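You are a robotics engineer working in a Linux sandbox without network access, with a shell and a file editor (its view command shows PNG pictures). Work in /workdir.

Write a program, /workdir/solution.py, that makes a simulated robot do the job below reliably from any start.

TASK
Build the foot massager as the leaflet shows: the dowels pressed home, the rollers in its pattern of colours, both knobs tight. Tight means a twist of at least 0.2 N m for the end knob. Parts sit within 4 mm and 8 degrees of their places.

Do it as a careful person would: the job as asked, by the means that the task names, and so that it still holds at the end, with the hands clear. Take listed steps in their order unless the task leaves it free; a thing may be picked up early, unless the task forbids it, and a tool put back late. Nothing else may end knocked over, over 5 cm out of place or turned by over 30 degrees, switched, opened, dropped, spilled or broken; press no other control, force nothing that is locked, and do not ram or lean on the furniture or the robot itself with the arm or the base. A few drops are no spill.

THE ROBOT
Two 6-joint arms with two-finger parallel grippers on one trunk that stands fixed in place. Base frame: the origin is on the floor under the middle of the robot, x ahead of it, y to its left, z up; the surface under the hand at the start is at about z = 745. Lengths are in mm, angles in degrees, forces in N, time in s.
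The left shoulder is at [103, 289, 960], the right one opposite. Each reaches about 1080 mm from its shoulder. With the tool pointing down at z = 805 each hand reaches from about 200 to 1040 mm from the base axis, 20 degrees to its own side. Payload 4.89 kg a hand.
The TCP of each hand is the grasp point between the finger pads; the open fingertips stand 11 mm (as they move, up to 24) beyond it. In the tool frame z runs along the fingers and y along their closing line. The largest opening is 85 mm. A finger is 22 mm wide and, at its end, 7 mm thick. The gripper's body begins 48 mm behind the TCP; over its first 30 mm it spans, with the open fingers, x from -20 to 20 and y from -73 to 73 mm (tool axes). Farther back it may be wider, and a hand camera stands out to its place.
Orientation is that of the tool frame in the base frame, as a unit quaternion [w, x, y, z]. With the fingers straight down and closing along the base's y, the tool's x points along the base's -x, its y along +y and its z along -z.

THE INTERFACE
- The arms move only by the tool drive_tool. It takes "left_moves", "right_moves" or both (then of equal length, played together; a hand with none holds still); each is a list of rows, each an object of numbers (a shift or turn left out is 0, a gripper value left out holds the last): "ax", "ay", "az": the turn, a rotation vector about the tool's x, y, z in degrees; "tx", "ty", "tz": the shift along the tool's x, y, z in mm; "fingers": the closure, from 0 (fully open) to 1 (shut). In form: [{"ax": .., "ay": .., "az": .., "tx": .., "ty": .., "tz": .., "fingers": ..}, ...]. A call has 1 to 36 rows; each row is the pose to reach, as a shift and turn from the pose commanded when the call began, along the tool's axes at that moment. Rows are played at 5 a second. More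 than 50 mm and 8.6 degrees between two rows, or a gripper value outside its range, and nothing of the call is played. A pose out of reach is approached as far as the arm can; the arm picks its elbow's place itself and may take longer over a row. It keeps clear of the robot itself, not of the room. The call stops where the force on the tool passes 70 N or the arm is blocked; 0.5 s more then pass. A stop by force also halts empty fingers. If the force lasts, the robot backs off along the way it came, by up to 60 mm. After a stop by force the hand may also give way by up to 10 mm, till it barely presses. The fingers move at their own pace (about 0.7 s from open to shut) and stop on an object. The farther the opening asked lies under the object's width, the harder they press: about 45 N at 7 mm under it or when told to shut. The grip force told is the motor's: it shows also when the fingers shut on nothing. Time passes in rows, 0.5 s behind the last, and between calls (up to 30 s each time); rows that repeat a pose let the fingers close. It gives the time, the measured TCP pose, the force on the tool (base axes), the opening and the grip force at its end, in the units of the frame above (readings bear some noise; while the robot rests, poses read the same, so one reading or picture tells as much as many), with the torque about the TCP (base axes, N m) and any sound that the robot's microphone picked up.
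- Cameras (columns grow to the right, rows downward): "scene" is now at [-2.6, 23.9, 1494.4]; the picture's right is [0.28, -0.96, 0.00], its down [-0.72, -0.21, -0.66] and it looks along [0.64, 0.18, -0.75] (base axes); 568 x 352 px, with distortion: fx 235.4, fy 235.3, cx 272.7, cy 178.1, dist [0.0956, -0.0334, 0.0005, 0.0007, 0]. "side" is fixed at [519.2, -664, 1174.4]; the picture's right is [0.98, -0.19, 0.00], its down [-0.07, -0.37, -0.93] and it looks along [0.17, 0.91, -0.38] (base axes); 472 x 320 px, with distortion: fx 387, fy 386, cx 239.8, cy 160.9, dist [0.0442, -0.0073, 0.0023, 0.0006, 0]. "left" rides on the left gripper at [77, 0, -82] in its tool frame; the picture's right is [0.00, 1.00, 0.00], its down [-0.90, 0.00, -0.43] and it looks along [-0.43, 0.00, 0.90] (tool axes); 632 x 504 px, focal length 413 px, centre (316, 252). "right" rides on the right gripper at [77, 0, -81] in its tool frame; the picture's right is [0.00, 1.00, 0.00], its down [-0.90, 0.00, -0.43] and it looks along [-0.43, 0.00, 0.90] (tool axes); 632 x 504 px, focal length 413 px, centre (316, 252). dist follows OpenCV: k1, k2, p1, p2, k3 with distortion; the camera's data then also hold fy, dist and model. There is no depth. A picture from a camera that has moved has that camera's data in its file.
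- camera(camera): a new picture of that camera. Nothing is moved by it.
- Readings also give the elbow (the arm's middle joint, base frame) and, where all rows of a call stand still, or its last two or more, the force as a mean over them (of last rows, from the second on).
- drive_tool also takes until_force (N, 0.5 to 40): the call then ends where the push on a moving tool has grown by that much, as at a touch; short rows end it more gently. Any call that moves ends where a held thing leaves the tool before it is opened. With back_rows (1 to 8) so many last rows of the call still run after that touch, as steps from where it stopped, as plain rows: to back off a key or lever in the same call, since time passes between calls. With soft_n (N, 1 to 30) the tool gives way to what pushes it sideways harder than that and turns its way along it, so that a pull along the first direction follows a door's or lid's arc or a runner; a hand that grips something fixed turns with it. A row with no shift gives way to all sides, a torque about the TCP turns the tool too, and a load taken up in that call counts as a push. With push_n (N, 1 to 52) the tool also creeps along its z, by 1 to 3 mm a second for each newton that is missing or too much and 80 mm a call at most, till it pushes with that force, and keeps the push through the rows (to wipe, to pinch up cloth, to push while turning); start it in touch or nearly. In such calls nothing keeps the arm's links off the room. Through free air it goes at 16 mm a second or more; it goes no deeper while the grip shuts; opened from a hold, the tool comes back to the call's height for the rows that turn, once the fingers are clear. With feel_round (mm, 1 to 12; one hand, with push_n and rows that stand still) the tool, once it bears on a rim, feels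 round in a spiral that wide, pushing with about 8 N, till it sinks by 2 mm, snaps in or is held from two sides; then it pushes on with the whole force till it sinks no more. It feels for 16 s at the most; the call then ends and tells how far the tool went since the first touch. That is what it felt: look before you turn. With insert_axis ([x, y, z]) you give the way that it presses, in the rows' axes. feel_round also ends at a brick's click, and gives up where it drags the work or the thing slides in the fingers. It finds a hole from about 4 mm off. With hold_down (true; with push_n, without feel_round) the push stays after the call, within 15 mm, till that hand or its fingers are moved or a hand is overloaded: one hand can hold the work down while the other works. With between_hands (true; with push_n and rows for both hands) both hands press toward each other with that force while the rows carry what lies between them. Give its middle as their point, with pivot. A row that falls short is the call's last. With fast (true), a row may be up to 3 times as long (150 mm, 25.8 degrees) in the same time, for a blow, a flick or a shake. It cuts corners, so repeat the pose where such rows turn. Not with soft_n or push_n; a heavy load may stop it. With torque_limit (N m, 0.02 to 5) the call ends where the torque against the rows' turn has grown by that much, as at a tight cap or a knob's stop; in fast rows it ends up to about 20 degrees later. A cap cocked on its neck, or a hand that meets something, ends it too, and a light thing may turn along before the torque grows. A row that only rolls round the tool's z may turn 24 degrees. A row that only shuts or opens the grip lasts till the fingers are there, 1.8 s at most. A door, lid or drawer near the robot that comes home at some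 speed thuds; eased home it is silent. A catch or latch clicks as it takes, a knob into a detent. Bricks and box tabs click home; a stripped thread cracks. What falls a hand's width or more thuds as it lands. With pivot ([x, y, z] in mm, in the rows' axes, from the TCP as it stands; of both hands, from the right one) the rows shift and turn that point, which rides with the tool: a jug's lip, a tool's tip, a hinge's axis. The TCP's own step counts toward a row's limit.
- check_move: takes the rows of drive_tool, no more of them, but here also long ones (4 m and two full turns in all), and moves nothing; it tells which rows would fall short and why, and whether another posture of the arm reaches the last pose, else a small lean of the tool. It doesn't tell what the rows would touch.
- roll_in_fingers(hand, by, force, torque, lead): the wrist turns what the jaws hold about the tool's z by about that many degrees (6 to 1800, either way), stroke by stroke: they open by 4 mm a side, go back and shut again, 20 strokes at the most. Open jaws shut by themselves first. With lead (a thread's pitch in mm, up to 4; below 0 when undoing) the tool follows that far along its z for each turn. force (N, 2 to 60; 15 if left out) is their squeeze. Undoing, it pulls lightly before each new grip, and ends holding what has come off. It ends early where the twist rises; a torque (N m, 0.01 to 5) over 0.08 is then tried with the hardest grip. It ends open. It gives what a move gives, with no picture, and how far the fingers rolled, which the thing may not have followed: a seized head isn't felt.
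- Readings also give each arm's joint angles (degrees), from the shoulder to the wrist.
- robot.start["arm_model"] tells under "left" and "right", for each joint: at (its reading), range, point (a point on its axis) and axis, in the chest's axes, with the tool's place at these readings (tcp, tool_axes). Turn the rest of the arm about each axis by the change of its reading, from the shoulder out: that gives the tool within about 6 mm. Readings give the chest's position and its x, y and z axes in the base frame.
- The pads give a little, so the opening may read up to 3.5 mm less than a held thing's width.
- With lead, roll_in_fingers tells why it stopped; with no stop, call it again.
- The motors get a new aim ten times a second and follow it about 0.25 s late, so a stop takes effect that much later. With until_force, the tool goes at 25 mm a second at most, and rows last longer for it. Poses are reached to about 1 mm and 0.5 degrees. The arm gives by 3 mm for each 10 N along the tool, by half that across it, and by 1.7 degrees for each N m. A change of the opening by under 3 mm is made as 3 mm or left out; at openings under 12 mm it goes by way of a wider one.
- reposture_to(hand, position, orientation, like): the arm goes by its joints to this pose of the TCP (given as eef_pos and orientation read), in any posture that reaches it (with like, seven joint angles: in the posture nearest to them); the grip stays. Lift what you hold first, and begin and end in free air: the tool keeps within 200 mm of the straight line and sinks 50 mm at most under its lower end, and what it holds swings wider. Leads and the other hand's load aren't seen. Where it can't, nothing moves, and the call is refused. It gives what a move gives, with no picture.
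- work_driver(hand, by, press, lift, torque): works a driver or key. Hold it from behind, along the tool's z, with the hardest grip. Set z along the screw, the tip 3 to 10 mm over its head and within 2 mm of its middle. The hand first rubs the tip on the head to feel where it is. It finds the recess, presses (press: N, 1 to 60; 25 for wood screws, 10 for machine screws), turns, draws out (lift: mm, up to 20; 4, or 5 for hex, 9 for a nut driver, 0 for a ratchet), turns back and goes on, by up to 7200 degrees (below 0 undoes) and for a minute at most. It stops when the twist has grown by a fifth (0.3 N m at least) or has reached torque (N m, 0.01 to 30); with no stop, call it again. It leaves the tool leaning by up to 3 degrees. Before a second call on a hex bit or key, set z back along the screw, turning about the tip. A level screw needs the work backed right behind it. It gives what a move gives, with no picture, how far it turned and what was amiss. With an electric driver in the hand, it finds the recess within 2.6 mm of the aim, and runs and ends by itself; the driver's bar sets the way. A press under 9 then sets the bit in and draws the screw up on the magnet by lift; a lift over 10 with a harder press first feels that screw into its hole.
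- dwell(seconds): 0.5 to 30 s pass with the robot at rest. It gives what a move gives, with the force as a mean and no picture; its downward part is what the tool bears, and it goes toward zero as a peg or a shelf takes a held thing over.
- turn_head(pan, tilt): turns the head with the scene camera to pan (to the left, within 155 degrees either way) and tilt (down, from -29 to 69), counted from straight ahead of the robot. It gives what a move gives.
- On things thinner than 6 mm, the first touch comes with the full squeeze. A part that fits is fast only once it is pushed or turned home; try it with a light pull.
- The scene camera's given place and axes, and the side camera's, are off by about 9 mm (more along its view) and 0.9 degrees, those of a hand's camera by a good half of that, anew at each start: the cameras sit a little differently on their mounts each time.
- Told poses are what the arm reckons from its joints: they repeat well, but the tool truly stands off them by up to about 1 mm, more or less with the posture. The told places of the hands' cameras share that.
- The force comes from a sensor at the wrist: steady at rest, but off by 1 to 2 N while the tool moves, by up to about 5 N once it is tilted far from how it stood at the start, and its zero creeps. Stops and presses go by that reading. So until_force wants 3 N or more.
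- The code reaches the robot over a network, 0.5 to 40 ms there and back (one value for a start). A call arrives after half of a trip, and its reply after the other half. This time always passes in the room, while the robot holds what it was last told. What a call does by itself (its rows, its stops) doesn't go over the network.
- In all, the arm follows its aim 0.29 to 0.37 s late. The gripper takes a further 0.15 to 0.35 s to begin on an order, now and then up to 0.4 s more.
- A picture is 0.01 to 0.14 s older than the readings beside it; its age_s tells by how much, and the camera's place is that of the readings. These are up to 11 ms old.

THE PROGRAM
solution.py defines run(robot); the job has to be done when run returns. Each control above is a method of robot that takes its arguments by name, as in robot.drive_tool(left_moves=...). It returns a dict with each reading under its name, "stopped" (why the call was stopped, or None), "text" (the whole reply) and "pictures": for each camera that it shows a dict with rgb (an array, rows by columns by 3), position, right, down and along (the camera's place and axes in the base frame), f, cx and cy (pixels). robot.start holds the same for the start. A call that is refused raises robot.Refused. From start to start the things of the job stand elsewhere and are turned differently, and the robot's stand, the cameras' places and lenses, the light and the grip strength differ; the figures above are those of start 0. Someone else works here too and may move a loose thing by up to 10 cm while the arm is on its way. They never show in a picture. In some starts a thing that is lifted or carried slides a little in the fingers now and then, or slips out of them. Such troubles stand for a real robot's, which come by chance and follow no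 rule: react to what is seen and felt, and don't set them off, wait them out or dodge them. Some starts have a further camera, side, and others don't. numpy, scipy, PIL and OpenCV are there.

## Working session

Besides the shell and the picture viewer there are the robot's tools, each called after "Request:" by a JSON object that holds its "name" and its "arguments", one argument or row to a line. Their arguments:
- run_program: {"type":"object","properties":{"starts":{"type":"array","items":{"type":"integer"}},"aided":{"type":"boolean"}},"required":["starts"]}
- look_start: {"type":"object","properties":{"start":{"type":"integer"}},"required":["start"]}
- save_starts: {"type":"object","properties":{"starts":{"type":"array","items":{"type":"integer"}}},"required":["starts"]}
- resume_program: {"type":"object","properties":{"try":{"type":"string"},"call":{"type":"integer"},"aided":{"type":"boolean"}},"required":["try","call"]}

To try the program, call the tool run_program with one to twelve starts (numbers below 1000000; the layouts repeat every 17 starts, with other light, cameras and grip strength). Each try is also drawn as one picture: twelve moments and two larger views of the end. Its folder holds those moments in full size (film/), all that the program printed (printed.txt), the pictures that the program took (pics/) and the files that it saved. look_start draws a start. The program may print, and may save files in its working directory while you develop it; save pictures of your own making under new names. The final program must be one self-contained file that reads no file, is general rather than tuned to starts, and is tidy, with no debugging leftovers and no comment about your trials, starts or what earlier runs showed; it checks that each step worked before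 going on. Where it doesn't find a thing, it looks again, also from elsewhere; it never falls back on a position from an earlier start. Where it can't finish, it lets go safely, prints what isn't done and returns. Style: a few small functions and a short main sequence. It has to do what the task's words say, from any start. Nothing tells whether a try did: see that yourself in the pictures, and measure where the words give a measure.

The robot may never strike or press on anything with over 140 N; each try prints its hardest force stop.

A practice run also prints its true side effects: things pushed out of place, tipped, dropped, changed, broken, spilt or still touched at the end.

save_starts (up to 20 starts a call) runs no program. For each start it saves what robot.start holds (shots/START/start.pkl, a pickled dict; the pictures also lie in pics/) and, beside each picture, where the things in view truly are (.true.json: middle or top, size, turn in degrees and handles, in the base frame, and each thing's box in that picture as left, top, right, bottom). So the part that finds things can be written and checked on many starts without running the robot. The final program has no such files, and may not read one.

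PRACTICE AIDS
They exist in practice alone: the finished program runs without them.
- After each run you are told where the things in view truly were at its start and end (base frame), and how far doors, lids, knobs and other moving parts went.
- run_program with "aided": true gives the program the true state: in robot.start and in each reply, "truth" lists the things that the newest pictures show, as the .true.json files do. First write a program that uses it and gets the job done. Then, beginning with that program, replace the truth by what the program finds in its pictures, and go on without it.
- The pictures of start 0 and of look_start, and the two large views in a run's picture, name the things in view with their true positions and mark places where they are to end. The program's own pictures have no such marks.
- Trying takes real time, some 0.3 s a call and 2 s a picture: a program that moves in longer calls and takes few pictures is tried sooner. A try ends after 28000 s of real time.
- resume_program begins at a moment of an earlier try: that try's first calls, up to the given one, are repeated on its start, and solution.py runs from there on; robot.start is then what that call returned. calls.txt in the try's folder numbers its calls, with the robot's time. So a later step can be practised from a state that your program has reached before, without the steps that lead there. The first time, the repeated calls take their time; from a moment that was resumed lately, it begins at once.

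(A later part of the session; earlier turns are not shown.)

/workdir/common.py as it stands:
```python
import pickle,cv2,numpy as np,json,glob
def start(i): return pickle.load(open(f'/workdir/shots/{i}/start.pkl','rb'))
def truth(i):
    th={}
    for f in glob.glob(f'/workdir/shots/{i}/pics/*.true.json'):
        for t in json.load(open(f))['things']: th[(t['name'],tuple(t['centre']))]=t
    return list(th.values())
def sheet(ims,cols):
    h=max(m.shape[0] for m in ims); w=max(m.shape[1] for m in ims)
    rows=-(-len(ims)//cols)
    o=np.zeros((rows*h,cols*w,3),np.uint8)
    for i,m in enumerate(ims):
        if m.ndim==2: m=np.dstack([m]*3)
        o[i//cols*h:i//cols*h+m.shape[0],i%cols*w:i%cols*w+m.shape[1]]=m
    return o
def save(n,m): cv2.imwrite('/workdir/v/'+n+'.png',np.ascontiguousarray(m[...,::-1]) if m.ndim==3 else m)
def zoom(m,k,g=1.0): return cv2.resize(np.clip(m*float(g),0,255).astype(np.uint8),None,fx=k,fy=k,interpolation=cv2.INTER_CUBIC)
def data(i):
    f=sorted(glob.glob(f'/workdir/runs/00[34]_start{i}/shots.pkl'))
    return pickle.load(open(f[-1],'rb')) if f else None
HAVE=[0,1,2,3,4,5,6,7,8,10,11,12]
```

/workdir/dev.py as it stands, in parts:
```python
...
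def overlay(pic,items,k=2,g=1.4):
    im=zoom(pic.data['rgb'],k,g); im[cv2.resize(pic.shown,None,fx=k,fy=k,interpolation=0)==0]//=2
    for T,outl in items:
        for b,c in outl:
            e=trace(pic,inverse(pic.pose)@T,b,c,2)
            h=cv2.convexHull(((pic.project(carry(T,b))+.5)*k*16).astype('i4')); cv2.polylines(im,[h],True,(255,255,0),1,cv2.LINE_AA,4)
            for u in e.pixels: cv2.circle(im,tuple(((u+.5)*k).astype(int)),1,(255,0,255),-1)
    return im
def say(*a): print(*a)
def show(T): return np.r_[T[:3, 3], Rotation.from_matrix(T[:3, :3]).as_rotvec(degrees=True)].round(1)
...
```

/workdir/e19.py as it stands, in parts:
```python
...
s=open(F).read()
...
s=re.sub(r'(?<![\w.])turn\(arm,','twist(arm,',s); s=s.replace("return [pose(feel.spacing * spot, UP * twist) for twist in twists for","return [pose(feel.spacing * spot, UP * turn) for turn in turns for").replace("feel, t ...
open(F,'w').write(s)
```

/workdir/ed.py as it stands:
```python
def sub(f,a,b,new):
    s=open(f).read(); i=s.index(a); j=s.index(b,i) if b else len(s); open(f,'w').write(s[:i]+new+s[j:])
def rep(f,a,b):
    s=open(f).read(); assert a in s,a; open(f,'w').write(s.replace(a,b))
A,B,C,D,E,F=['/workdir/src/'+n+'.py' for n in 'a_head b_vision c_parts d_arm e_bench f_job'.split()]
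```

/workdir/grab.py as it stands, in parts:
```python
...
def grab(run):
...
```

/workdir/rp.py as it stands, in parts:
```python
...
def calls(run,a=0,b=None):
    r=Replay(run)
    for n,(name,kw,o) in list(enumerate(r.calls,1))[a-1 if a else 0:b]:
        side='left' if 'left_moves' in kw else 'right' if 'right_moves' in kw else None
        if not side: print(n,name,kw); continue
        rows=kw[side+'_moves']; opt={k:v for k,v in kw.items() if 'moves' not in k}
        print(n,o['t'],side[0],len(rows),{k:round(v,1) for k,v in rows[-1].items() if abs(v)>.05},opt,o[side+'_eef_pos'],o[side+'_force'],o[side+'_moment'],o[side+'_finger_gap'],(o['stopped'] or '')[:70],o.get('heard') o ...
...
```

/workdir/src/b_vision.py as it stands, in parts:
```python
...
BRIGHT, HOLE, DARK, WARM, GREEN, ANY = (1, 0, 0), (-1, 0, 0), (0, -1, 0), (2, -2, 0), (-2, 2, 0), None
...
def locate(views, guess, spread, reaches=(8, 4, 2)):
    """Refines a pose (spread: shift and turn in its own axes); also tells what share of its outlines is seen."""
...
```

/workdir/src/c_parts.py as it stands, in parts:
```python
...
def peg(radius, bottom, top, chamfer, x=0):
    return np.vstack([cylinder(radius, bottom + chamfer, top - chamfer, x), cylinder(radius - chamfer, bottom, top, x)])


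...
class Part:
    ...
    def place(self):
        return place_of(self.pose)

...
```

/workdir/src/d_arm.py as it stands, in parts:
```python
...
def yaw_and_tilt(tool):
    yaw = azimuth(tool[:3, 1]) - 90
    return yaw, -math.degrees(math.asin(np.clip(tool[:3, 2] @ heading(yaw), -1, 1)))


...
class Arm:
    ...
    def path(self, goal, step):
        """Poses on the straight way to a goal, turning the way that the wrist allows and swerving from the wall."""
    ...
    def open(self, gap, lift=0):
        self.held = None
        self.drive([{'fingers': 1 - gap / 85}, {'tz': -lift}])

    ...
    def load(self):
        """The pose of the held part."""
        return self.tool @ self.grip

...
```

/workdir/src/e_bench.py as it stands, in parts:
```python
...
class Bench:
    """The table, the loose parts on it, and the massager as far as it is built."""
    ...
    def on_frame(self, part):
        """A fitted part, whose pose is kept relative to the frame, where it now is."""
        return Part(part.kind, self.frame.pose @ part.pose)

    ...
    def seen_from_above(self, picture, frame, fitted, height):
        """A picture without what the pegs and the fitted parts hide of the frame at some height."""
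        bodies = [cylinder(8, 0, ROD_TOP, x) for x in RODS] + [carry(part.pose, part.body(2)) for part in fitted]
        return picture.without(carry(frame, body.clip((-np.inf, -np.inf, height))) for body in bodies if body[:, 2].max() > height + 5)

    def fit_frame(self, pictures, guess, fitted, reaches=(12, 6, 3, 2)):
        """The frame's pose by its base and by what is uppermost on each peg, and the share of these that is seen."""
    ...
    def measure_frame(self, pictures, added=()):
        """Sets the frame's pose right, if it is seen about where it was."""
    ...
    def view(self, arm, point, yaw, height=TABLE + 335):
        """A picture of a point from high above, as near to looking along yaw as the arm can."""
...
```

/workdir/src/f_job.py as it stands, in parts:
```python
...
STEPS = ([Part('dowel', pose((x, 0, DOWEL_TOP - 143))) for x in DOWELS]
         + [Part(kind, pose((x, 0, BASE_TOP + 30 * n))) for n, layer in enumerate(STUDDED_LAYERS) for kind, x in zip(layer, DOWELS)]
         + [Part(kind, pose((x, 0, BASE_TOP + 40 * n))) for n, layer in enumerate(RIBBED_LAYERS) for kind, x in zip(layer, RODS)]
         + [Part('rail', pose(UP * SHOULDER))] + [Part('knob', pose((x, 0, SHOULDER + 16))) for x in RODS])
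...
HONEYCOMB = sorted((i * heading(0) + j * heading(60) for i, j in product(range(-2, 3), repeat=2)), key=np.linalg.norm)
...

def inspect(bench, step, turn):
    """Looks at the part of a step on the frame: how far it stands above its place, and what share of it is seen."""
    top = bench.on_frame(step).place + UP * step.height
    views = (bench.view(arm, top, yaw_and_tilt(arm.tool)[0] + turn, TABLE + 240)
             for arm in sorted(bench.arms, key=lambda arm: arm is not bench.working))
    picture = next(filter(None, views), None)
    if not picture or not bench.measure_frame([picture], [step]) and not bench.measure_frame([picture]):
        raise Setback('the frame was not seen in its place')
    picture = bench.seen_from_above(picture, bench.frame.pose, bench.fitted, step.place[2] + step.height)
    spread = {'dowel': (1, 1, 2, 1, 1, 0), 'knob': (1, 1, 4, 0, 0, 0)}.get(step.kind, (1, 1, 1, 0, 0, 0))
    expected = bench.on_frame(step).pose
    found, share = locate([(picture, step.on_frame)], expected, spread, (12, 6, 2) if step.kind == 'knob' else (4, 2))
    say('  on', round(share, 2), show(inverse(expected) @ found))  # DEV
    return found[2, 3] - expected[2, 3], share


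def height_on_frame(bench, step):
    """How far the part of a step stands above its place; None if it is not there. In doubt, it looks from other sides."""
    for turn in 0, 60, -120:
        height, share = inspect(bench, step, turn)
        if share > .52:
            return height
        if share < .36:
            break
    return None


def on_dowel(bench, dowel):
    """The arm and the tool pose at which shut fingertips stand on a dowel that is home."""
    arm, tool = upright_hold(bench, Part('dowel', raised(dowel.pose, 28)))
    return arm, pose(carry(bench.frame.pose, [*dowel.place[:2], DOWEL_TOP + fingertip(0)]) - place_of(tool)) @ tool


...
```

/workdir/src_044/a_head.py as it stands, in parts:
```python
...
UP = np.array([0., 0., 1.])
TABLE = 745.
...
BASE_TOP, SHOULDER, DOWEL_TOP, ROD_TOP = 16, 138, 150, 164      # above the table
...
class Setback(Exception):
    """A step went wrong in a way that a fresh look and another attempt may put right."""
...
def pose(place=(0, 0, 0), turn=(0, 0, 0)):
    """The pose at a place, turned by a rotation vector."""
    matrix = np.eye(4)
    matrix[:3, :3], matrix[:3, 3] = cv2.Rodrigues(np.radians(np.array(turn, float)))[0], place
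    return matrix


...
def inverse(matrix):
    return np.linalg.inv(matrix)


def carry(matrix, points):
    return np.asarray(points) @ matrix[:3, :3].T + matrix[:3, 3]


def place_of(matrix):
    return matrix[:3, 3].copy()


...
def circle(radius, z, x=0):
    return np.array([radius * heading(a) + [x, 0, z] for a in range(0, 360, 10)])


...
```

```bash
cd /workdir && cat t91.py t86.py dev.py rp.py; head -80 runs/049_start217/log.txt
```

```text
# t91.py RUN n...: hand pictures of calls
from dev import *
r=Replay(sys.argv[1]); ims=[]
for n in map(int,sys.argv[2:]):
    while r.calls[n-1][0]!='camera': n-=1
    (k,d),=r.reply(n-1)['pictures'].items(); c=zoom(d['rgb'],1,1.4); cv2.putText(c,str(n),(2,14),0,.5,(255,255,0)); ims.append(c)
save('a',sheet(ims,2))
# t86.py RUN a b x y: crops round a place in all hand pictures between two calls
from dev import *
run,a,b=sys.argv[1],int(sys.argv[2]),int(sys.argv[3]); r=Replay(run); P=np.array([[float(sys.argv[4]),float(sys.argv[5]),755]]); ims=[]
for n in range(a,min(b,len(r.calls))):
    if r.calls[n][0]=='camera':
        (k,d),=r.reply(n)['pictures'].items(); p=Picture(d,told_pose(d)); u=p.project(P)[0]
        if k!='scene' and 20<u[0]<612 and 20<u[1]<484:
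            c=zoom(cv2.getRectSubPix(d['rgb'],(80,80),tuple(map(float,u))),3,1.6); cv2.putText(c,str(n+1),(2,14),0,.5,(255,255,0)); ims.append(c)
save('a',sheet(ims[:15],5))
from common import *
import sys,time
for f in sorted(glob.glob('/workdir/src/*.py')): exec(compile(open(f).read(),f,'exec'))
np.set_printoptions(suppress=True,precision=2,linewidth=220)
def overlay(pic,items,k=2,g=1.4):
    im=zoom(pic.data['rgb'],k,g); im[cv2.resize(pic.shown,None,fx=k,fy=k,interpolation=0)==0]//=2
    for T,outl in items:
        for b,c in outl:
            e=trace(pic,inverse(pic.pose)@T,b,c,2)
            h=cv2.convexHull(((pic.project(carry(T,b))+.5)*k*16).astype('i4')); cv2.polylines(im,[h],True,(255,255,0),1,cv2.LINE_AA,4)
            for u in e.pixels: cv2.circle(im,tuple(((u+.5)*k).astype(int)),1,(255,0,255),-1)
    return im
def say(*a): print(*a)
def show(T): return np.r_[T[:3, 3], Rotation.from_matrix(T[:3, :3]).as_rotvec(degrees=True)].round(1)
def true_frame(T): return None
class Replay:
    class Refused(Exception): pass
    class End(BaseException): pass
    def __init__(s,run):
        s.start,s.calls=pickle.load(open(f'/workdir/runs/{run}/calls.pkl','rb')); s.n=0; s.truth=None
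    def reply(s,n):
        o=dict(s.calls[n][2])
        if o.get('pictures'): o['pictures']={k:dict(p,rgb=cv2.imdecode(p['rgb'],1)) for k,p in o['pictures'].items()}
        return o
    def __getattr__(s,name):
        def call(**kw):
            if s.n>=len(s.calls) or s.calls[s.n][0]!=name: raise s.End(f'diverged at {s.n}')
            s.n+=1; o=s.reply(s.n-1); s.truth=o.get('truth') or s.truth; s.t=o.get('t',0); return o
        return call
# replay helper: python3 -i / import; runs the current src against a recorded run, keeping pictures
from dev import *
def calls(run,a=0,b=None):
    r=Replay(run)
    for n,(name,kw,o) in list(enumerate(r.calls,1))[a-1 if a else 0:b]:
        side='left' if 'left_moves' in kw else 'right' if 'right_moves' in kw else None
        if not side: print(n,name,kw); continue
        rows=kw[side+'_moves']; opt={k:v for k,v in kw.items() if 'moves' not in k}
        print(n,o['t'],side[0],len(rows),{k:round(v,1) for k,v in rows[-1].items() if abs(v)>.05},opt,o[side+'_eef_pos'],o[side+'_force'],o[side+'_moment'],o[side+'_finger_gap'],(o['stopped'] or '')[:70],o.get('heard') or '')
if __name__=='__main__': calls(sys.argv[1],*map(int,sys.argv[2:]))
STEP dowel [27.  0.  7.] call 0 t 0
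  calib 2 8 [-5.   1.9  2.6] [ 0.8  0.1 -0.3 -0.  -0.4  0.1 -0.5 -2.6  1.3 -0.4 -1.8  0.7 -0.3] 0.97 [146 182]
  calib 2 5 [-4.  -3.7  4.3] [-0.8  0.8 -0.6  0.3  0.4  0.   0.6 -1.1  6.3 -0.3  0.6  2.1 -0.3] 0.94 [158 198]
  planks [(array([877.44, 387.6 , 743.83]), np.float64(0.57)), (array([712.38, 173.35, 745.07]), np.float64(0.96))]
  survey {'rail': 1, 'stand': 1, 'dowel': 2, 'ribbed': 6, 'red': 4, 'brown': 4, 'knob': 2}
 cost 25.0
 pick dowel 0 [831.83 -23.93 749.  ] right [ 43. -14.]
  seen 0.93 [1.13 0.14 0.  ]
  gap 12.0 [-0.6 -0.9  0.3 -0.3  0.1  0. ]
  grip dowel 0.94 [ 0.  -0.6  0.   0.3  0.7 -0. ]
  frame 0.91 [-1.1  0.4  0.8  0.1] truth None
 put [ 31. -14.] at [711.63 199.25 752.87]
  gauge -0.8 [-0.2  0.3  1.3]
  grip dowel 0.96 [-0.  -0.7  0.8  0.4  1.   0. ]
  try True [ 0.7 -0.2  3.4 -0.2 -0.4 -0.1] z 11.3 [-1.8 -1.7 12.4]
   ! 47 73 drive_tool snap 
  try False [ 1.1 -0.5 -0.7  0.1 -0.1 -0.1] z 7.2 [-0.9 -0.5 15.1]
  frame 0.84 [ 0.1 -0.4 -0.6  0. ] truth None
  on 0.94 [ 0.1  0.2 -1.3 -0.  -0.3  0. ]
  touch [0.31 0.1  0.26] [0.1 0.1 0.3]
  press [ 0.41 -0.1   0.16] [0.  0.2 6.5] 
  press [-0.09 -0.4  -0.24] [0.1 0.6 9.9] 
  press [ 0.71 -0.   -0.14] [-0.1  0.4 13.3] 
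  press [ 0.31  0.5  -0.44] [-0.5  0.1 19.3] 
  press [ 0.21 -0.   -0.54] [ 0.1  1.1 23.6] 
  press [ 0.51 -0.1  -0.54] [ 0.6  0.4 28.8] 
  press [ 0.21 -0.2  -0.54] [-0.3  0.3 33.8] 
  press [-0.49 -0.3  -0.64] [ 0.6  0.9 38. ] 
  press [ 0.81  0.4  -0.54] [-0.2  1.  43.1] 
  press [ 0.51 -0.   -0.64] [ 0.2  1.9 46.5] 
  press [ 0.11 -0.   -0.94] [ 1.   1.2 52.4] 
  pinch 11.5 [0.1 0.1 0. ]
  pinch 12.0 [ 0.1 -0.1 -0.2]
STEP dowel [-27.   0.   7.] call 83 t 127.3
 cost 24.0
 pick dowel 0 [830.02 -78.25 749.  ] right [13. -7.]
  seen 0.94 [1.  0.4 0. ]
  gap 12.0 [-1.8  0.4 -0.6  0.1  0.4 -0. ]
  grip dowel 0.97 [-0.   0.3 -0.  -0.   0.4  0. ]
  frame 0.9 [-0.1  0.2  0.5 -0. ] truth None
 put [46. -7.] at [712.55 145.18 752.73]
  gauge -0.8 [-0.2  0.2  1.5]
  grip dowel 0.89 [-0.   0.3  0.8 -0.   0.7 -0. ]
  try True [-0.3  1.3  8.5  0.4  0.2  0.3] z 16.2 [-0.2 -0.9  0.1]
  grip dowel 0.92 [-0.   0.4  0.8 -0.   0.9 -0. ]
  try True [ 0.3  0.8  9.   0.2 -0.1 -0.2] z 16.7 [0.2 0.3 0.6]
  grip dowel 0.92 [-0.   0.4  0.8 -0.   1.1 -0. ]
  try True [-0.3  0.5  5.   0.2  0.1  0.3] z 12.7 [-0.4  0.  -3.4]
  try True [-0.2  0.2  4.8  0.1  0.2 -0.2] z 12.5 [-1.  -1.4  9.2]
  frame 0.74 [-0.5 -0.7 -0.1  0. ] truth None
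  on 0.21 [-0.4  0.1 -0.2 -0.2  0.   0. ]
SETBACK 124 a dowel part did not stay in its place
  planks [(array([877.1 , 387.15, 743.89]), np.float64(0.43)), (array([712.82, 172.17, 744.81]), np.float64(0.89))]
  strays [(array([692., 146., 756.]), 1, 0.49), (array([692., 146., 756.]), 1, 0.49), (array([691., 191., 757.]), 1, 0.48), (array([691., 175., 756.]), 1, 0.48), (array([691., 194., 757.]), 1, 0.48), (array([692., 139., 757.]), 1, 0.48)]
  survey {'rail': 1, 'stand': 1, 'ribbed': 6, 'red': 4, 'brown': 4, 'knob': 2}
  frame 0.73 [-0.5  0.4  1.   0. ] truth None
  on 0.27 [-0.  -0.1  0.4  0.5  0.5 -0. ]
SETBACK 153 no dowel part was found
  planks [(array([877.02, 387.31, 744.35]), np.float64(0.52)), (array([713.7 , 172.87, 744.57]), np.float64(0.81))]
  strays [(array([850., 367., 756.]), 1, 0.47), (array([856., 392., 756.]), 1, 0.47), (array([855., 387., 756.]), 1, 0.46), (array([856., 389., 756.]), 1, 0.46), (array([848., 361., 756.]), 1, 0.46), (array([693., 134., 756.]), 1, 0.44)]
  survey {'rail': 1, 'stand': 1, 'ribbed': 6, 'red': 4, 'brown': 4, 'knob': 2}
  frame 0.73 [-0.4  0.7  1.3  0.2] truth None
  on 0.19 [ 0.5  0.4 -0.3 -0.1  0.1 -0. ]
SETBACK 182 no dowel part was found
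  planks [(array([877.1 , 387.18, 744.27]), np.float64(0.43)), (array([712.72, 171.77, 745.12]), np.float64(0.78))]
  strays [(array([691., 137., 758.]), 1, 0.43), (array([863., 417., 756.]), 1, 0.42), (array([691., 135., 759.]), 1, 0.41), (array([690., 201., 761.]), 1, 0.41), (array([857., 392., 756.]), 1, 0.4), (array([848., 360., 756.]), 1, 0.4)]
  survey {'rail': 1, 'stand': 1, 'ribbed': 6, 'red': 4, 'brown': 4, 'knob': 2}
  frame 0.71 [-0.3 -0.1  0.4  0.3] truth None
  on 0.2 [-0.6  0.  -0.3 -0.2  0.1 -0. ]
SETBACK 210 no dowel part was found
  planks [(array([877.57, 387.3 , 744.27]), np.float64(0.45)), (array([714.  , 172.75, 744.37]), np.float64(0.81))]
  strays [(array([849., 360., 757.]), 1, 0.42), (array([849., 361., 757.]), 1, 0.42), (array([851., 368., 756.]), 1, 0.41), (array([843., 337., 757.]), 1, 0.34), (array([842., 333., 757.]), 1, 0.33), (array([734.,  83., 755.]), 1, 0.3)]
  survey {'rail': 1, 'stand': 1, 'ribbed': 6, 'red': 4, 'brown': 4, 'knob': 2}
  frame 0.68 [-0.4  0.8  1.   0.1] truth None
  on 0.15 [ 0.8  0.3 -0.4  0.1  0.2  0. ]
SETBACK 238 no dowel part was found
  planks [(array([877.35, 387.33, 743.85]), np.float64(0.45)), (array([712.82, 172.69, 745.17]), np.float64(0.9))]
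  strays [(array([732., 150., 757.]), 1, 0.5), (array([732., 139., 756.]), 1, 0.48), (array([733.,  87., 756.]), 1, 0.33), (array([810., -59., 769.]), 1, 0.3), (array([809., -73., 769.]), 1, 0.3), (array([811., -27., 769.]), 1, 0.29)]
  survey {'rail': 1, 'stand': 1, 'ribbed': 6, 'red': 4, 'brown': 4, 'knob': 2}
  frame 0.74 [-0.7  0.5  0.7 -0. ] truth None
```

```bash
cd /workdir && timeout 200 python3 rp.py 049_start217 108 126; sed -n 1,60p runs/049_start213/log.txt | cut -c1-150
```

```text
108 169.6 r 2 {'tx': 0.9, 'ty': 0.9, 'tz': -0.4, 'ax': 0.2, 'az': -0.2} {} [711.2, 145.2, 901.2] [-0.5, -0.4, -0.4] [0.04, -0.07, -0.03] 11.5  
109 170.6 r 2 {'tx': 0.2, 'ty': 0.4, 'tz': 0.8, 'ax': -0.3, 'ay': -0.2, 'az': -0.2} {} [711.2, 145.6, 899.5] [-0.3, -0.6, -0.1] [0.06, -0.04, -0.01] 11.5  
110 171.7 r 2 {'tx': 0.2, 'ty': 0.1, 'tz': -0.9, 'ax': 0.2, 'az': 0.3} {} [710.9, 145.5, 900.7] [-0.4, 0.1, -0.5] [-0.01, -0.06, -0.02] 11.5  
111 172.7 r 2 {'tx': 0.1, 'tz': 0.3, 'ax': -0.5, 'ay': 0.2, 'az': -0.1} {} [711.0, 145.4, 900.7] [0.1, -0.4, -1.0] [0.06, 0.02, 0.0] 11.5  
112 175.2 r 12 {'tx': 2.4, 'ty': 0.1, 'tz': 16.1, 'ax': 0.2, 'az': 0.3} {'until_force': 14} [710.6, 145.7, 896.4] [0.2, 0.3, 0.6] [-0.01, -0.02, -0.03] 11.5 stopped in row 10 (right hand): the force on the tool changed by as mu 
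113 camera {'camera': 'right'}
114 176.3 r 2 {'tx': -0.5, 'ty': -0.4, 'tz': -4.0, 'ax': 0.2, 'ay': -0.1, 'az': -0.2} {} [711.0, 144.3, 900.2] [-0.5, 0.1, -0.4] [-0.04, -0.08, -0.04] 11.5  
115 177.3 r 2 {'tx': -2.4, 'ty': -2.1, 'tz': 0.1, 'ax': 0.2, 'ay': -0.2, 'az': -0.2} {} [713.7, 145.5, 900.2] [0.0, -0.3, -0.7] [0.02, -0.02, -0.02] 11.5  
116 178.3 r 2 {'tx': 0.3, 'ty': -1.0, 'tz': -0.2, 'ax': -0.6, 'az': 0.5} {} [714.0, 144.5, 900.2] [0.0, 0.6, -0.5] [-0.08, -0.01, -0.03] 11.5  
117 179.4 r 2 {'tx': -0.2, 'ty': -0.1, 'tz': -0.2, 'ax': 0.4, 'ay': 0.1, 'az': -0.2} {} [714.2, 144.3, 900.5] [0.1, 0.6, -0.3] [-0.09, 0.02, -0.03] 11.5  
118 182.0 r 12 {'tx': 2.2, 'ty': 0.3, 'tz': 15.9, 'ay': -0.1, 'az': -0.2} {'until_force': 14} [714.0, 144.6, 892.4] [-0.4, 0.0, -3.4] [0.02, -0.01, 0.0] 12.0 stopped in row 10 (right hand): the force on the tool changed by as mu 
119 184.0 r 7 {'tx': 1.1, 'ty': -0.1, 'tz': 7.9, 'ax': 0.2, 'ay': -0.1, 'az': 0.3} {'until_force': 18} [714.3, 144.7, 892.2] [-1.0, -1.4, 9.2] [-0.04, 0.22, 0.01] 12.0  
120 185.8 r 2 {} {} [714.2, 144.7, 892.2] [0.1, -0.6, -0.1] [0.09, 0.02, -0.01] 26.4  
121 187.2 r 4 {'tx': -13.4, 'ty': -0.2, 'tz': -91.8} {} [714.2, 144.7, 978.9] [1.0, 0.4, 0.1] [-0.08, 0.15, -0.03] 26.4  
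122 188.2 r 2 {'tx': -0.9, 'tz': -6.0} {} [714.2, 144.8, 984.8] [0.5, -0.5, 0.2] [0.05, 0.07, -0.02] 26.4  
123 189.9 r 2 {'tx': -25.1, 'ty': 1.4, 'tz': 3.5, 'ay': 1.3} {} [731.2, 163.2, 984.9] [0.4, 0.3, -0.9] [-0.05, 0.04, -0.02] 85.2  
124 camera {'camera': 'right'}
125 191.4 l 2 {} {} [297.5, 461.6, 1420.0] [-0.1, 0.9, -0.3] [-0.11, -0.01, -0.01] 46.3  
126 196.7 r 23 {'tx': 691.4, 'ty': -126.2, 'tz': -524.5, 'ax': 3.4, 'ay': 6.5, 'az': 55.6} {} [295.0, -461.4, 1419.4] [-0.4, 0.3, -0.4] [-0.05, -0.04, -0.02] 85.2  
STEP dowel [27.  0.  7.] call 0 t 0
  calib 2 11 [ 2.8 -4.2  0.8] [-1.3  0.3 -0.4  0.1  0.7  0.1 -0.4  5.9  3.6  1.8  6.3  0.3  0.5] 0.97 [148 183]
  calib 2 7 [  4.3  -1.2 -15. ] [-0.4  0.3 -0.4  0.1  0.3  0.1 -0.3 -0.4  1.4 -1.1  2.2  0.2  0.6] 0.96 [129 151]
  planks [(array([773.6 , 206.5 , 744.11]), np.float64(0.43)), (array([617.87, 178.59, 744.65]), np.float64(0.65))]
  survey {'rail': 1, 'stand': 1, 'dowel': 2, 'red': 4, 'ribbed': 6, 'brown': 4, 'knob': 2}
 cost 14.0
 pick dowel 0 [762.33 -74.42 749.  ] right [38. -0.]
  seen 0.89 [0.54 1.25 0.  ]
  gap 11.6 [-0.2  0.4  0.3 -0.  -0.   0.3]
  grip dowel 0.75 [-0.  -0.   0.  -0.2  0.2 -0. ]
  frame 0.91 [-0.4 -2.   0.6 -0.1] truth None
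 put [43. -0.] at [620.95 205.04 752.29]
  gauge -0.4 [0.3 0.6 0.4]
  grip dowel 0.87 [ 0.  -0.1  0.4 -0.2  0.5  0. ]
  try True [ 0.2 -0.   5.4 -0.1 -0.1 -0. ] z 12.7 [ 0.6  0.5 -3.3]
  try True [ 0.3 -0.2  5.4 -0.2  0.  -0. ] z 12.7 [-0.9 -0.3 11.8]
  frame 0.66 [-0.1  0.3 -0.5  0.1] truth None
  on 0.2 [-0.3  0.2 -0.4 -0.4 -0.2  0. ]
SETBACK 55 a dowel part did not stay in its place
  planks [(array([620.14, 177.53, 744.73]), np.float64(0.71)), (array([774.91, 206.51, 742.72]), np.float64(0.42))]
  strays [(array([744., -80., 771.]), 1, 0.35), (array([595., 144., 758.]), 1, 0.34), (array([744., -80., 771.]), 1, 0.34), (array([744., -79., 771.])
  survey {'rail': 1, 'stand': 1, 'dowel': 1, 'red': 4, 'ribbed': 6, 'brown': 4, 'knob': 2}
  frame 0.72 [-0.1  1.1  0.4 -0.1] truth None
  on 0.2 [-0.4  0.3 -0.3 -0.3  0.5  0. ]
 cost 21.0
 pick dowel 0 [ 769.82 -127.65  749.  ] right [ 7. -7.]
  seen 0.88 [-0.5   0.23  0.  ]
  gap 11.6 [ 1.2 -0.8 -0.3 -0.4 -0.5 -0.2]
  grip dowel 0.92 [-0.  -0.8  0.   0.1 -0.2  0. ]
  frame 0.82 [ 1.  -0.3  0.2  0.1] truth None
 put [43. -7.] at [620.59 205.46 752.38]
  gauge 0.4 [1.  0.9 0.5]
  grip dowel 0.81 [ 0.  -0.6 -0.4  0.   1.5  0. ]
  try True [ 1.3 -0.5  8.8 -0.2 -0.4 -0.4] z 16.2 [-0.1  0.8  1.1]
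  grip dowel 0.84 [ 0.  -0.6 -0.4  0.1  4.1 -0. ]
  try True [ 0.8 -0.5  8.9 -0.4 -0.2 -0.2] z 16.3 [0.8 0.5 0.3]
  grip dowel 0.81 [ 0.  -0.7 -0.4  0.1  4.3  0. ]
  try True [ 0.8 -1.1  8.7 -0.3 -0.3 -0.2] z 16.1 [0.6 0.9 0.7]
  grip dowel 0.77 [ 0.  -0.6 -0.4  0.1  4.6  0. ]
  try True [-0.9 -1.   8.8 -0.4  0.2  0.3] z 16.2 [0.6 0.5 0.7]
  grip dowel 0.78 [ 0.  -0.6 -0.4  0.1  4.7  0. ]
  try True [ 1.  -1.   8.6 -0.3 -0.4  0.3] z 16.0 [0.6 0.4 0.8]
  grip dowel 0.78 [ 0.  -0.7 -0.4  0.1  4.7  0. ]
  try True [-1.  -0.6  8.9 -0.3  0.2 -0.2] z 16.3 [0.5 0.8 1. ]
  grip dowel 0.78 [ 0.  -0.6 -0.4  0.   4.8  0. ]
  try True [ 0.6 -1.2  8.6 -0.3  0.  -0.2] z 16.0 [0.6 0.8 0.5]
  grip dowel 0.77 [ 0.  -0.6 -0.4  0.   4.9  0. ]
  try True [ 0.9 -0.8  8.6 -0.5 -0.3 -0.2] z 16.0 [0.7 0.5 0.9]
  grip dowel 0.75 [ 0.  -0.6 -0.4  0.   4.9  0. ]
  try True [ 0.8 -1.2  8.5 -0.4 -0.1  0.2] z 15.9 [0.6 0.2 0.6]
  grip dowel 0.79 [ 0.  -0.7 -0.4  0.1  5.   0. ]
  try True [ 0.5 -0.6  8.4 -0.3 -0.1 -0.2] z 15.8 [0.4 0.8 0.9]
  grip dowel 0.81 [ 0.  -0.6 -0.4 -0.   5.1  0. ]
  try True [ 1.  -2.2  8.6 -0.6 -0.1  0.3] z 16.0 [0.8 0.5 0.6]
  grip dowel 0.83 [ 0.  -0.7 -0.4  0.1  5.1 -0. ]
  try True [ 0.3  0.   8.7  0.   0.1 -0.1] z 16.1 [0.8 0.3 0.6]
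  grip dowel 0.79 [ 0.  -0.6 -0.4  0.   5.1  0. ]
  try True [-0.1 -2.8  8.5 -0.8 -0.1  0. ] z 15.9 [0.3 0.7 0.3]
  grip dowel 0.76 [ 0.  -0.6 -0.4  0.1  5.3  0. ]
SETBACK 181 a dowel part would not go on
```

```bash
cd /workdir && timeout 200 python3 t91.py 049_start217 124 153 182 210 && ls v | head
```

```text
a.png
b.png
s0.png
sc1.png
sc2.png
sd1.png
```

View /workdir/v/a.png

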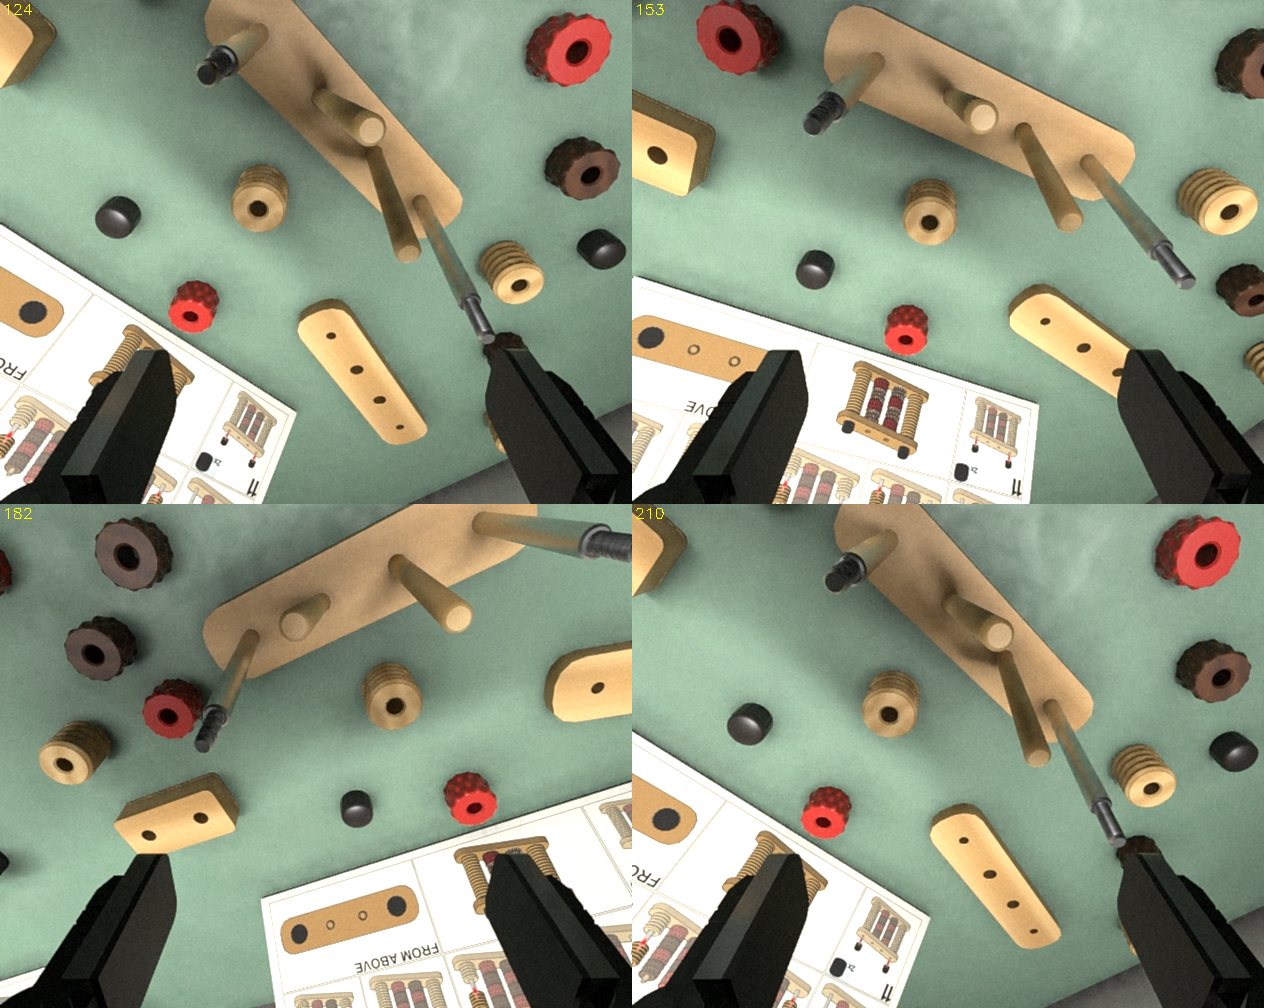

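```bash
cd /workdir && cp -r src src_049 && ls runs/*/looks.pkl; cat o1.txt; cat o2.txt; uptime
```

```text
runs/015_start0/looks.pkl
runs/016_start1/looks.pkl
runs/016_start12/looks.pkl
runs/016_start16/looks.pkl
runs/016_start9/looks.pkl
runs/018_start19/looks.pkl
runs/018_start20/looks.pkl
runs/018_start21/looks.pkl
runs/018_start26/looks.pkl
runs/018_start29/looks.pkl
runs/018_start33/looks.pkl
runs/019_start10/looks.pkl
runs/019_start11/looks.pkl
runs/019_start5/looks.pkl
runs/019_start6/looks.pkl
runs/019_start7/looks.pkl
runs/019_start8/looks.pkl
runs/020_start13/looks.pkl
runs/020_start14/looks.pkl
runs/020_start15/looks.pkl
runs/020_start6/looks.pkl
runs/020_start8/looks.pkl
runs/022_start0/looks.pkl
runs/022_start2/looks.pkl
runs/022_start3/looks.pkl
runs/022_start9/looks.pkl
runs/023_start1/looks.pkl
runs/023_start2/looks.pkl
runs/023_start3/looks.pkl
runs/023_start9/looks.pkl
runs/026_start34/looks.pkl
runs/026_start35/looks.pkl
runs/026_start36/looks.pkl
runs/026_start37/looks.pkl
runs/026_start38/looks.pkl
runs/026_start43/looks.pkl
runs/026_start46/looks.pkl
runs/026_start50/looks.pkl
runs/047_start104/looks.pkl
runs/049_start219/looks.pkl
Setback: a dowel part did not stay in its place
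Setback: a ribbed part slipped out of the fingers
Setback: a ribbed part slipped out of the fingers
047_start104 520 4 rods [-0.6  1.1  0.9] [0.1 0.3 0.2] dowels rel [ 0.5 -0.4 -0.6] 0.68 [ 0.6  0.1 -0.4] 0.72
020_start13 [-7.5 12.5  0. ] [535. 635.   0.] [(0.96), (0.93), 576, [0.48, 0.8]] bro4 dow2 kno2 rai1 red4 rib6 sta1 
020_start14 [ 7.5 27.5  0. ] [485. 585.   0.] [(0.96), (0.95), 675, [0.6, 0.94]] bro4 dow2 kno2 rai1 red4 rib6 sta1 
020_start15 [27.5 27.5  0. ] [535. 585.   0.] [(0.97), (0.97), 1036, [0.65, 0.94]] bro4 dow2 kno2 rai1 red4 rib6 sta1 
020_start6 [-12.9  12.1   2. ] [587.1 634.5   0. ] [(0.92), (0.96), 575, [0.49, 0.78]] bro4 dow2 kno2 rai1 red4 rib6 sta1 
020_start8 [12.5 37.5  0. ] [530. 585.   0.] [(0.96), (0.94), 705, [0.54, 0.94]] bro4 dow2 kno2 rai1 red4 rib6 sta1 
021_start0 [ 2.5 12.5  0. ] [490. 635.   0.] [(0.97), (0.95), 443, [0.61, 0.97]] bro4 dow2 kno2 rai1 red4 rib6 sta1 
021_start2 [ 2.5 17.5  0. ] [585. 685.   0.] [(0.95), (0.94), 726, [0.56, 0.86]] bro4 dow2 kno2 rai1 red4 rib6 sta1 
021_start3 [-12.7  27.4   0.5] [579.8 584.9   0.5] [(0.96), (0.95), 540, [0.55, 0.95]] bro4 dow2 kno2 rai1 red4 rib6 sta1 
021_start9 [-17.7  22.3   0.5] [429.8 584.8   0.5] [(0.96), (0.95), 257, [0.44, 0.75]] bro4 dow2 kno2 rai1 red4 rib6 sta1 
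022_start0 [-7.6 12.4  0.5] [479.9 634.9   0.5] [(0.97), (0.96), 431, [0.57, 0.86]] bro4 dow2 kno2 rai1 red4 rib6 sta1 
022_start2 [ 2.5 17.5  0. ] [585. 685.   0.] [(0.96), (0.94), 739, [0.45, 0.66]] bro4 dow2 kno2 rai1 red4 rib6 sta1 
022_start3 [-12.7  27.4   0.5] [579.8 584.9   0.5] [(0.96), (0.95), 558, [0.6, 0.96]] bro4 dow2 kno2 rai1 red4 rib6 sta1 
022_start9 [-17.7  22.3   0.5] [429.8 584.8   0.5] [(0.97), (0.95), 259, [0.44, 0.77]] bro4 dow2 kno2 rai1 red4 rib6 sta1 
 01:00:03 up 20:01,  0 users,  load average: 1.11, 0.60, 0.31
```

```bash
cd /workdir && python3 - <<'E'
from ed import *
sub(F,'def inspect(bench, step, turn):','def on_dowel(','''def inspect(bench, step, turn):
    """Looks at the part of a step on the frame: how far its top is from its place, and what share of it is seen."""
    top = UP * step.height
    views = (bench.view(arm, bench.on_frame(step).place + top, yaw_and_tilt(arm.tool)[0] + turn, TABLE + 240)
             for arm in sorted(bench.arms, key=lambda arm: arm is not bench.working))
    picture = next(filter(None, views), None)
    if not picture or not bench.measure_frame([picture], [step]) and not bench.measure_frame([picture]):
        raise Setback('the frame was not seen in its place')
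    picture = bench.seen_from_above(picture, bench.frame.pose, bench.fitted, step.place[2] + step.height)
    spread = {'dowel': (1, 1, 2, 1, 1, 0), 'knob': (1, 1, 4, 0, 0, 0)}.get(step.kind, (1, 1, 1, 0, 0, 0))
    expected = bench.on_frame(step).pose
    found, share = locate([(picture, step.on_frame)], expected, spread, (12, 6, 2) if step.kind == 'knob' else (4, 2))
    say('  on', round(share, 2), show(inverse(expected) @ found))  # DEV
    return carry(found - expected, top), share


def height_on_frame(bench, step):
    """How far the part of a step stands above its place; None if it is not there. In doubt, it looks from other sides."""
    for turn in 0, 60, -120:
        height, share = inspect(bench, step, turn)
        if share > .52:
            return height
        if share < .36:
            break
    return None


''') if 0 else None
E
cat > t93.py <<'E'
# dowel lean test on recorded looks
from grab import *
from dev import *
import pickle
def looks(run,nmax):
    f=f'/workdir/runs/{run}/looks_{nmax}.pkl'
    if os.path.exists(f): return pickle.load(open(f,'rb'))
    if os.path.exists(f'/workdir/runs/{run}/looks.pkl'): return [L for L in grab(run) if L['n']<=nmax]
    R=dev.Replay
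    class Short(R):
        def __init__(s,run): R.__init__(s,run); s.calls=s.calls[:nmax]
    dev.Replay=Short
    try: out=grab(run)
    finally: dev.Replay=R
    os.rename(f'/workdir/runs/{run}/looks.pkl',f); return out
if __name__=='__main__':
    for run,n in (('049_start213',90),('049_start217',240)):
        print(run,[(L['n'],L['fn'],len(L['fitted'])) for L in looks(run,n) if L['frame'] is not None and not L['held'] and abs(L['tool'][2,3]-985)<10])
E
timeout 450 python3 t93.py
```

```text
Setback: a dowel part did not stay in its place
replay end End('diverged at 90') 90 90
049_start213 [(55, 'view', 0), (84, 'view', 0)]
Setback: a dowel part did not stay in its place
Setback: no dowel part was found
Setback: no dowel part was found
Setback: no dowel part was found
Setback: no dowel part was found
replay end End('diverged at 240') 240 240
049_start217 [(52, 'view', 0), (124, 'view', 1), (153, 'view', 1), (182, 'view', 1), (210, 'view', 1), (238, 'view', 1)]
```

```bash
cd /workdir && cat > t94.py <<'E'
from t93 import *
b=Bench.__new__(Bench)
def lean_fit(p,frame,fitted,step):
    p=b.seen_from_above(p,frame,fitted,BASE_TOP)
    exp=frame@step.pose
    outl=[(peg(6,8,143,2),ANY),(circle(4,143),BRIGHT)]
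    res=[]
    for O in (outl[:1],outl):
        fits=[locate([(p,O)],exp@pose(turn=4*s),(1,1,2,2,2,0),(12,6,2)) for s in HONEYCOMB[:19]]
        f,s=max(fits,key=lambda f:f[1]); res.append((carry(inverse(frame)@f-step.pose,UP*143).round(1),round(float(s),2),(place_of(inverse(exp)@f)).round(1)))
    return res
runs=[('049_start213',90),('049_start217',240)]+[(r,140) for r in sys.argv[1:]]
for run,n in runs:
    for L in looks(run,n):
        if L['frame'] is not None and not L['held'] and L['fn'] in('view','height_on_frame') and abs(L['tool'][2,3]-985)<10 and len(L['fitted'])<2:
            p=pic(run,L); k=len(L['fitted']); 
            F,sh=b.fit_frame([p],L['frame'],STEPS[:k])
            t=time.time()
            print(run,L['n'],round(sh,2),*lean_fit(p,F,STEPS[:k],STEPS[k]),round(time.time()-t,1),flush=True)
            if k==0: print('     absent',*lean_fit(p,F,STEPS[:1],STEPS[1]))
E
timeout 450 python3 t94.py 047_start104 049_start219 026_start34 026_start35 026_start36 026_start37 026_start38 026_start43 026_start46 026_start50 | sed 's/array//g'
```

```text
049_start213 55 0.84 (([11. , 23. , -2.9]), 0.98, ([-0.9, -1.5, -0.3])) (([ 4.1, 22.2, -2.6]), 0.54, ([-0.5, -1.4, -0.5])) 0.4
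     absent (([-0.3, 12.7, -0.5]), 0.41, ([ 0.1, -0.5,  0.1])) (([ 6.4, 11.1, -0.5]), 0.29, ([-0.5, -0.4,  0.1]))
049_start213 84 0.83 (([ 3.7, 23.4, -2.3]), 0.64, ([-0.4, -1.3, -0.1])) (([18.5, 15.6, -2.2]), 0.32, ([-0.3, -0. , -0.1])) 0.4
     absent (([ 7.9, 17.4, -1.1]), 0.43, ([-0.4, -0.9,  0.3])) (([ 8.5, 15.9, -0.9]), 0.27, ([-0.4, -0.8,  0.3]))
049_start217 52 0.87 (([-0.7,  0.4, -1.6]), 0.95, ([-0. ,  0.2, -1.6])) (([-1. ,  0.9, -1. ]), 0.89, ([-0.1,  0.2, -1. ])) 0.4
     absent (([-0.4, 22.6, -1.7]), 0.39, ([ 0.2, -1.2,  0.3])) (([ 9.2, -5.8, -1.1]), 0.29, ([-0.7,  0.8, -0.6]))
049_start217 124 0.83 (([ 0.1, 23.1, -1. ]), 0.77, ([-0.6, -1.1,  1. ])) (([ 0.1, 23.3, -0.8]), 0.68, ([-0.5, -1.1,  1.3])) 0.4
049_start217 153 0.82 (([-0.8, 22.6, -1.8]), 0.86, ([ 0. , -1.1,  0.2])) (([-0.6, 22.4, -1.8]), 0.73, ([ 0.3, -1. ,  0.1])) 0.4
049_start217 182 0.83 (([-1.4, 22.6, -2.1]), 0.81, ([ 0.5, -1. , -0.2])) (([-1.5, 22.4, -2.1]), 0.7, ([ 0.5, -0.9, -0.2])) 0.4
049_start217 210 0.83 (([ 0.3, 23. , -1.6]), 0.81, ([-0.7, -0.9,  0.5])) (([ 0.1, 23. , -1.3]), 0.73, ([-0.7, -0.9,  0.8])) 0.4
049_start217 238 0.82 (([-1.4, 23.5, -1.5]), 0.88, ([ 1.1, -1.3,  0.7])) (([-1.5, 23.5, -1.7]), 0.74, ([ 1.1, -1.3,  0.5])) 0.3
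047_start104 55 0.83 (([ 1.2, -1.6,  1.4]), 0.99, ([-0.2, -0.2,  1.5])) (([ 1.1, -1.6,  1.6]), 0.92, ([-0.2, -0.2,  1.6])) 0.4
     absent (([ 9.5, 14. , -0.9]), 0.34, ([-0. , -0.1,  0.1])) (([-8.7, 15.4, -1.1]), 0.27, ([-0.,  0.,  0.]))
047_start104 117 0.86 (([-3.8,  2.6, -0.5]), 0.85, ([-0.3, -0.1, -0.5])) (([-4.6,  2.7, -0.4]), 0.7, ([-0.2, -0.1, -0.3])) 0.4
049_start219 55 0.85 (([-0.4,  0.5, -0.7]), 0.88, ([-0.3,  0.4, -0.7])) (([-0.6,  0.8, -0.3]), 0.77, ([-0.4,  0.5, -0.3])) 0.4
     absent (([-0.9, 22.8, -1.5]), 0.39, ([ 0.1, -1.2,  0.5])) (([-0.7, 21.2, -1.3]), 0.26, ([ 0.1, -1.1,  0.5]))
049_start219 114 0.72 (([ 0.6, -0.7, -1.6]), 0.98, ([-0.3,  0.1, -1.6])) (([ 0.4, -0.4, -1.2]), 0.88, ([-0.4,  0.1, -1.2])) 0.4
026_start34 52 0.89 (([ 2. , -2.3,  0.4]), 0.88, ([-0.8,  0.7,  0.4])) (([ 1.7, -2. ,  1. ]), 0.79, ([-0.9,  0.7,  1. ])) 0.4
     absent (([-9.3, 17.4, -1.3]), 0.45, ([ 0.8, -0.7,  0.3])) (([-9.3, 15.7, -1.1]), 0.28, ([ 0.9, -0.7,  0.2]))
026_start34 85 0.87 (([ 1. , -1.9,  0.5]), 0.96, ([-0.7,  0.5,  0.5])) (([ 0.9, -1.8,  0.6]), 0.79, ([-0.7,  0.5,  0.7])) 0.4
026_start35 51 0.9 (([ 2. , -0.4,  0.3]), 0.84, ([-0.2,  0.5,  0.3])) (([ 1.5, -0.1,  0.8]), 0.77, ([-0.2,  0.5,  0.9])) 0.5
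     absent (([17.4,  4.7, -1.4]), 0.41, ([-1.2,  0. , -0.1])) (([ 8. ,  3.4, -0.3]), 0.28, ([-0.4,  0.2,  0. ]))
026_start35 80 0.79 (([ 1. , -1.8,  0.1]), 0.87, ([-0.2,  0.4,  0.1])) (([ 0.6, -1.3,  0.4]), 0.78, ([-0.2,  0.4,  0.4])) 0.4
026_start36 52 0.87 (([ 3.3, -1.5,  1.5]), 0.97, ([ 0. , -0.1,  1.5])) (([ 3.6, -1.9,  1.2]), 0.91, ([-0.1,  0. ,  1.2])) 0.5
     absent (([-16.2,   7.7,  -0.9]), 0.22, ([-0.1, -0.1,  0.2])) (([17.7, 13.8, -2. ]), 0.19, ([-0.2, -0.1, -0.1]))
026_start36 109 0.8 (([-4.3, -0.4,  0.2]), 0.9, ([-0. ,  0.3,  0.2])) (([-3.5, -0.9,  1. ]), 0.78, ([-0.2,  0.4,  1. ])) 0.4
026_start37 53 0.89 (([ 2.1, -1.3,  0. ]), 0.99, ([-0.5,  0.6,  0.1])) (([ 2. , -1.2,  0.3]), 0.88, ([-0.5,  0.6,  0.3])) 0.5
     absent (([ 0.1, 21.9, -1.9]), 0.08, ([-0.1, -0. , -0.2])) (([ 0.2, 23.7, -2.1]), 0.11, ([ 0. ,  0.1, -0.2]))
026_start37 88 0.73 (([ 2.6, -1.2, -0.1]), 1.0, ([-0.6,  0.3, -0.1])) (([ 2.5, -1.2, -0.1]), 0.88, ([-0.6,  0.3, -0. ])) 0.4
026_start38 53 0.9 (([ 1.4, -2.1,  0.8]), 1.0, ([-0.2,  1. ,  0.8])) (([ 1.4, -2.1,  0.9]), 0.9, ([-0.2,  1. ,  0.9])) 0.4
     absent (([-15.9,  -8.2,  -1.5]), 0.22, ([ 0. ,  0.2, -0.4])) (([-15.8,   0.9,  -1.6]), 0.25, ([-0. ,  0.1, -0.7]))
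026_start38 87 0.8 (([ 0.3, -0.9,  0.1]), 0.96, ([-0.4,  0.5,  0.1])) (([-0.3, -0. , -0. ]), 0.85, ([-0.3,  0.3, -0. ])) 0.4
026_start43 50 0.87 (([ 2.5, -2.2,  0.4]), 0.8, ([-0.5,  0.7,  0.4])) (([ 1.8, -1.4,  0.4]), 0.69, ([-0.5,  0.6,  0.4])) 0.4
     absent (([-1.9, 19.5, -1.4]), 0.49, ([ 0.5, -1.3,  0.1])) (([ 0. , 20.9, -1.6]), 0.42, ([ 0.3, -1.4,  0.1]))
026_start43 79 0.74 (([ 2. , -1.7,  1.1]), 0.87, ([-0.6,  0.7,  1.2])) (([ 1.9, -1.8,  0.6]), 0.71, ([-0.3,  0.8,  0.7])) 0.4
026_start46 50 0.87 (([ 0.3, -1.3,  0.4]), 0.87, ([-0.4,  0.6,  0.5])) (([ 0.2, -0.9,  1. ]), 0.75, ([-0.4,  0.7,  1.1])) 0.4
     absent (([ 1.6, 18.6, -0.8]), 0.25, ([ 0.2, -0.9,  0.5])) (([ 1.6, 18.6, -0.8]), 0.19, ([ 0.2, -0.9,  0.5]))
026_start46 121 0.8 (([ 0.7, -1.5,  0.4]), 0.84, ([-0.2,  0.3,  0.4])) (([ 0.1, -1.2,  0.6]), 0.72, ([-0.1,  0.2,  0.6])) 0.5
026_start50 48 0.91 (([ 1.5, -1.3,  0.4]), 0.86, ([-0.5,  0.3,  0.4])) (([ 0.9, -0.8,  0.6]), 0.72, ([-0.4,  0.3,  0.6])) 0.4
     absent (([ 8. ,  1.8, -0.2]), 0.42, ([-0.5,  0.2,  0.1])) (([16.2, -0. , -1.1]), 0.29, ([-1.2,  0.3, -0. ]))
026_start50 90 0.75 (([-1.8,  1.5,  0.7]), 0.95, ([-0.4,  0.1,  0.7])) (([-2.1,  1.7,  1.2]), 0.72, ([-0.4,  0.2,  1.2])) 0.4
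```

```bash
cd /workdir && cat > t95.py <<'E'
from t93 import *
b=Bench.__new__(Bench)
ims=[]
for run,n in [('049_start213',90)]:
    for L in looks(run,n):
        if L['frame'] is not None and not L['held'] and L['fn']=='view' and abs(L['tool'][2,3]-985)<10:
            p=pic(run,L); F,sh=b.fit_frame([p],L['frame'],[])
            p=b.seen_from_above(p,F,[],BASE_TOP); exp=F@STEPS[0].pose; O=STEPS[0].on_frame
            fits=sorted([locate([(p,O)],exp@pose(turn=5*s),(1,1,2,2,2,0),(12,6,2)) for s in HONEYCOMB[:19]],key=lambda f:-f[1])
            for f,s in fits[:4]: print(L['n'],carry(inverse(F)@f-STEPS[0].pose,UP*143).round(1),round(s,2))
            ims.append(overlay(p,[(fits[0][0],O)],1))
save('a',sheet(ims,2))
E
timeout 450 python3 t95.py
```

```text
55 [11.4 23.  -3.1] 0.97
55 [ 6.4 22.4 -3.4] 0.86
55 [11.9 23.1 -2.9] 0.85
55 [-12.3  20.5  -1.8] 0.5
84 [12.8 22.8 -1.8] 0.94
84 [ 4.  23.4 -2.6] 0.67
84 [21.2 19.6 -2.7] 0.62
84 [-0.8 17.6 -0.9] 0.4
```

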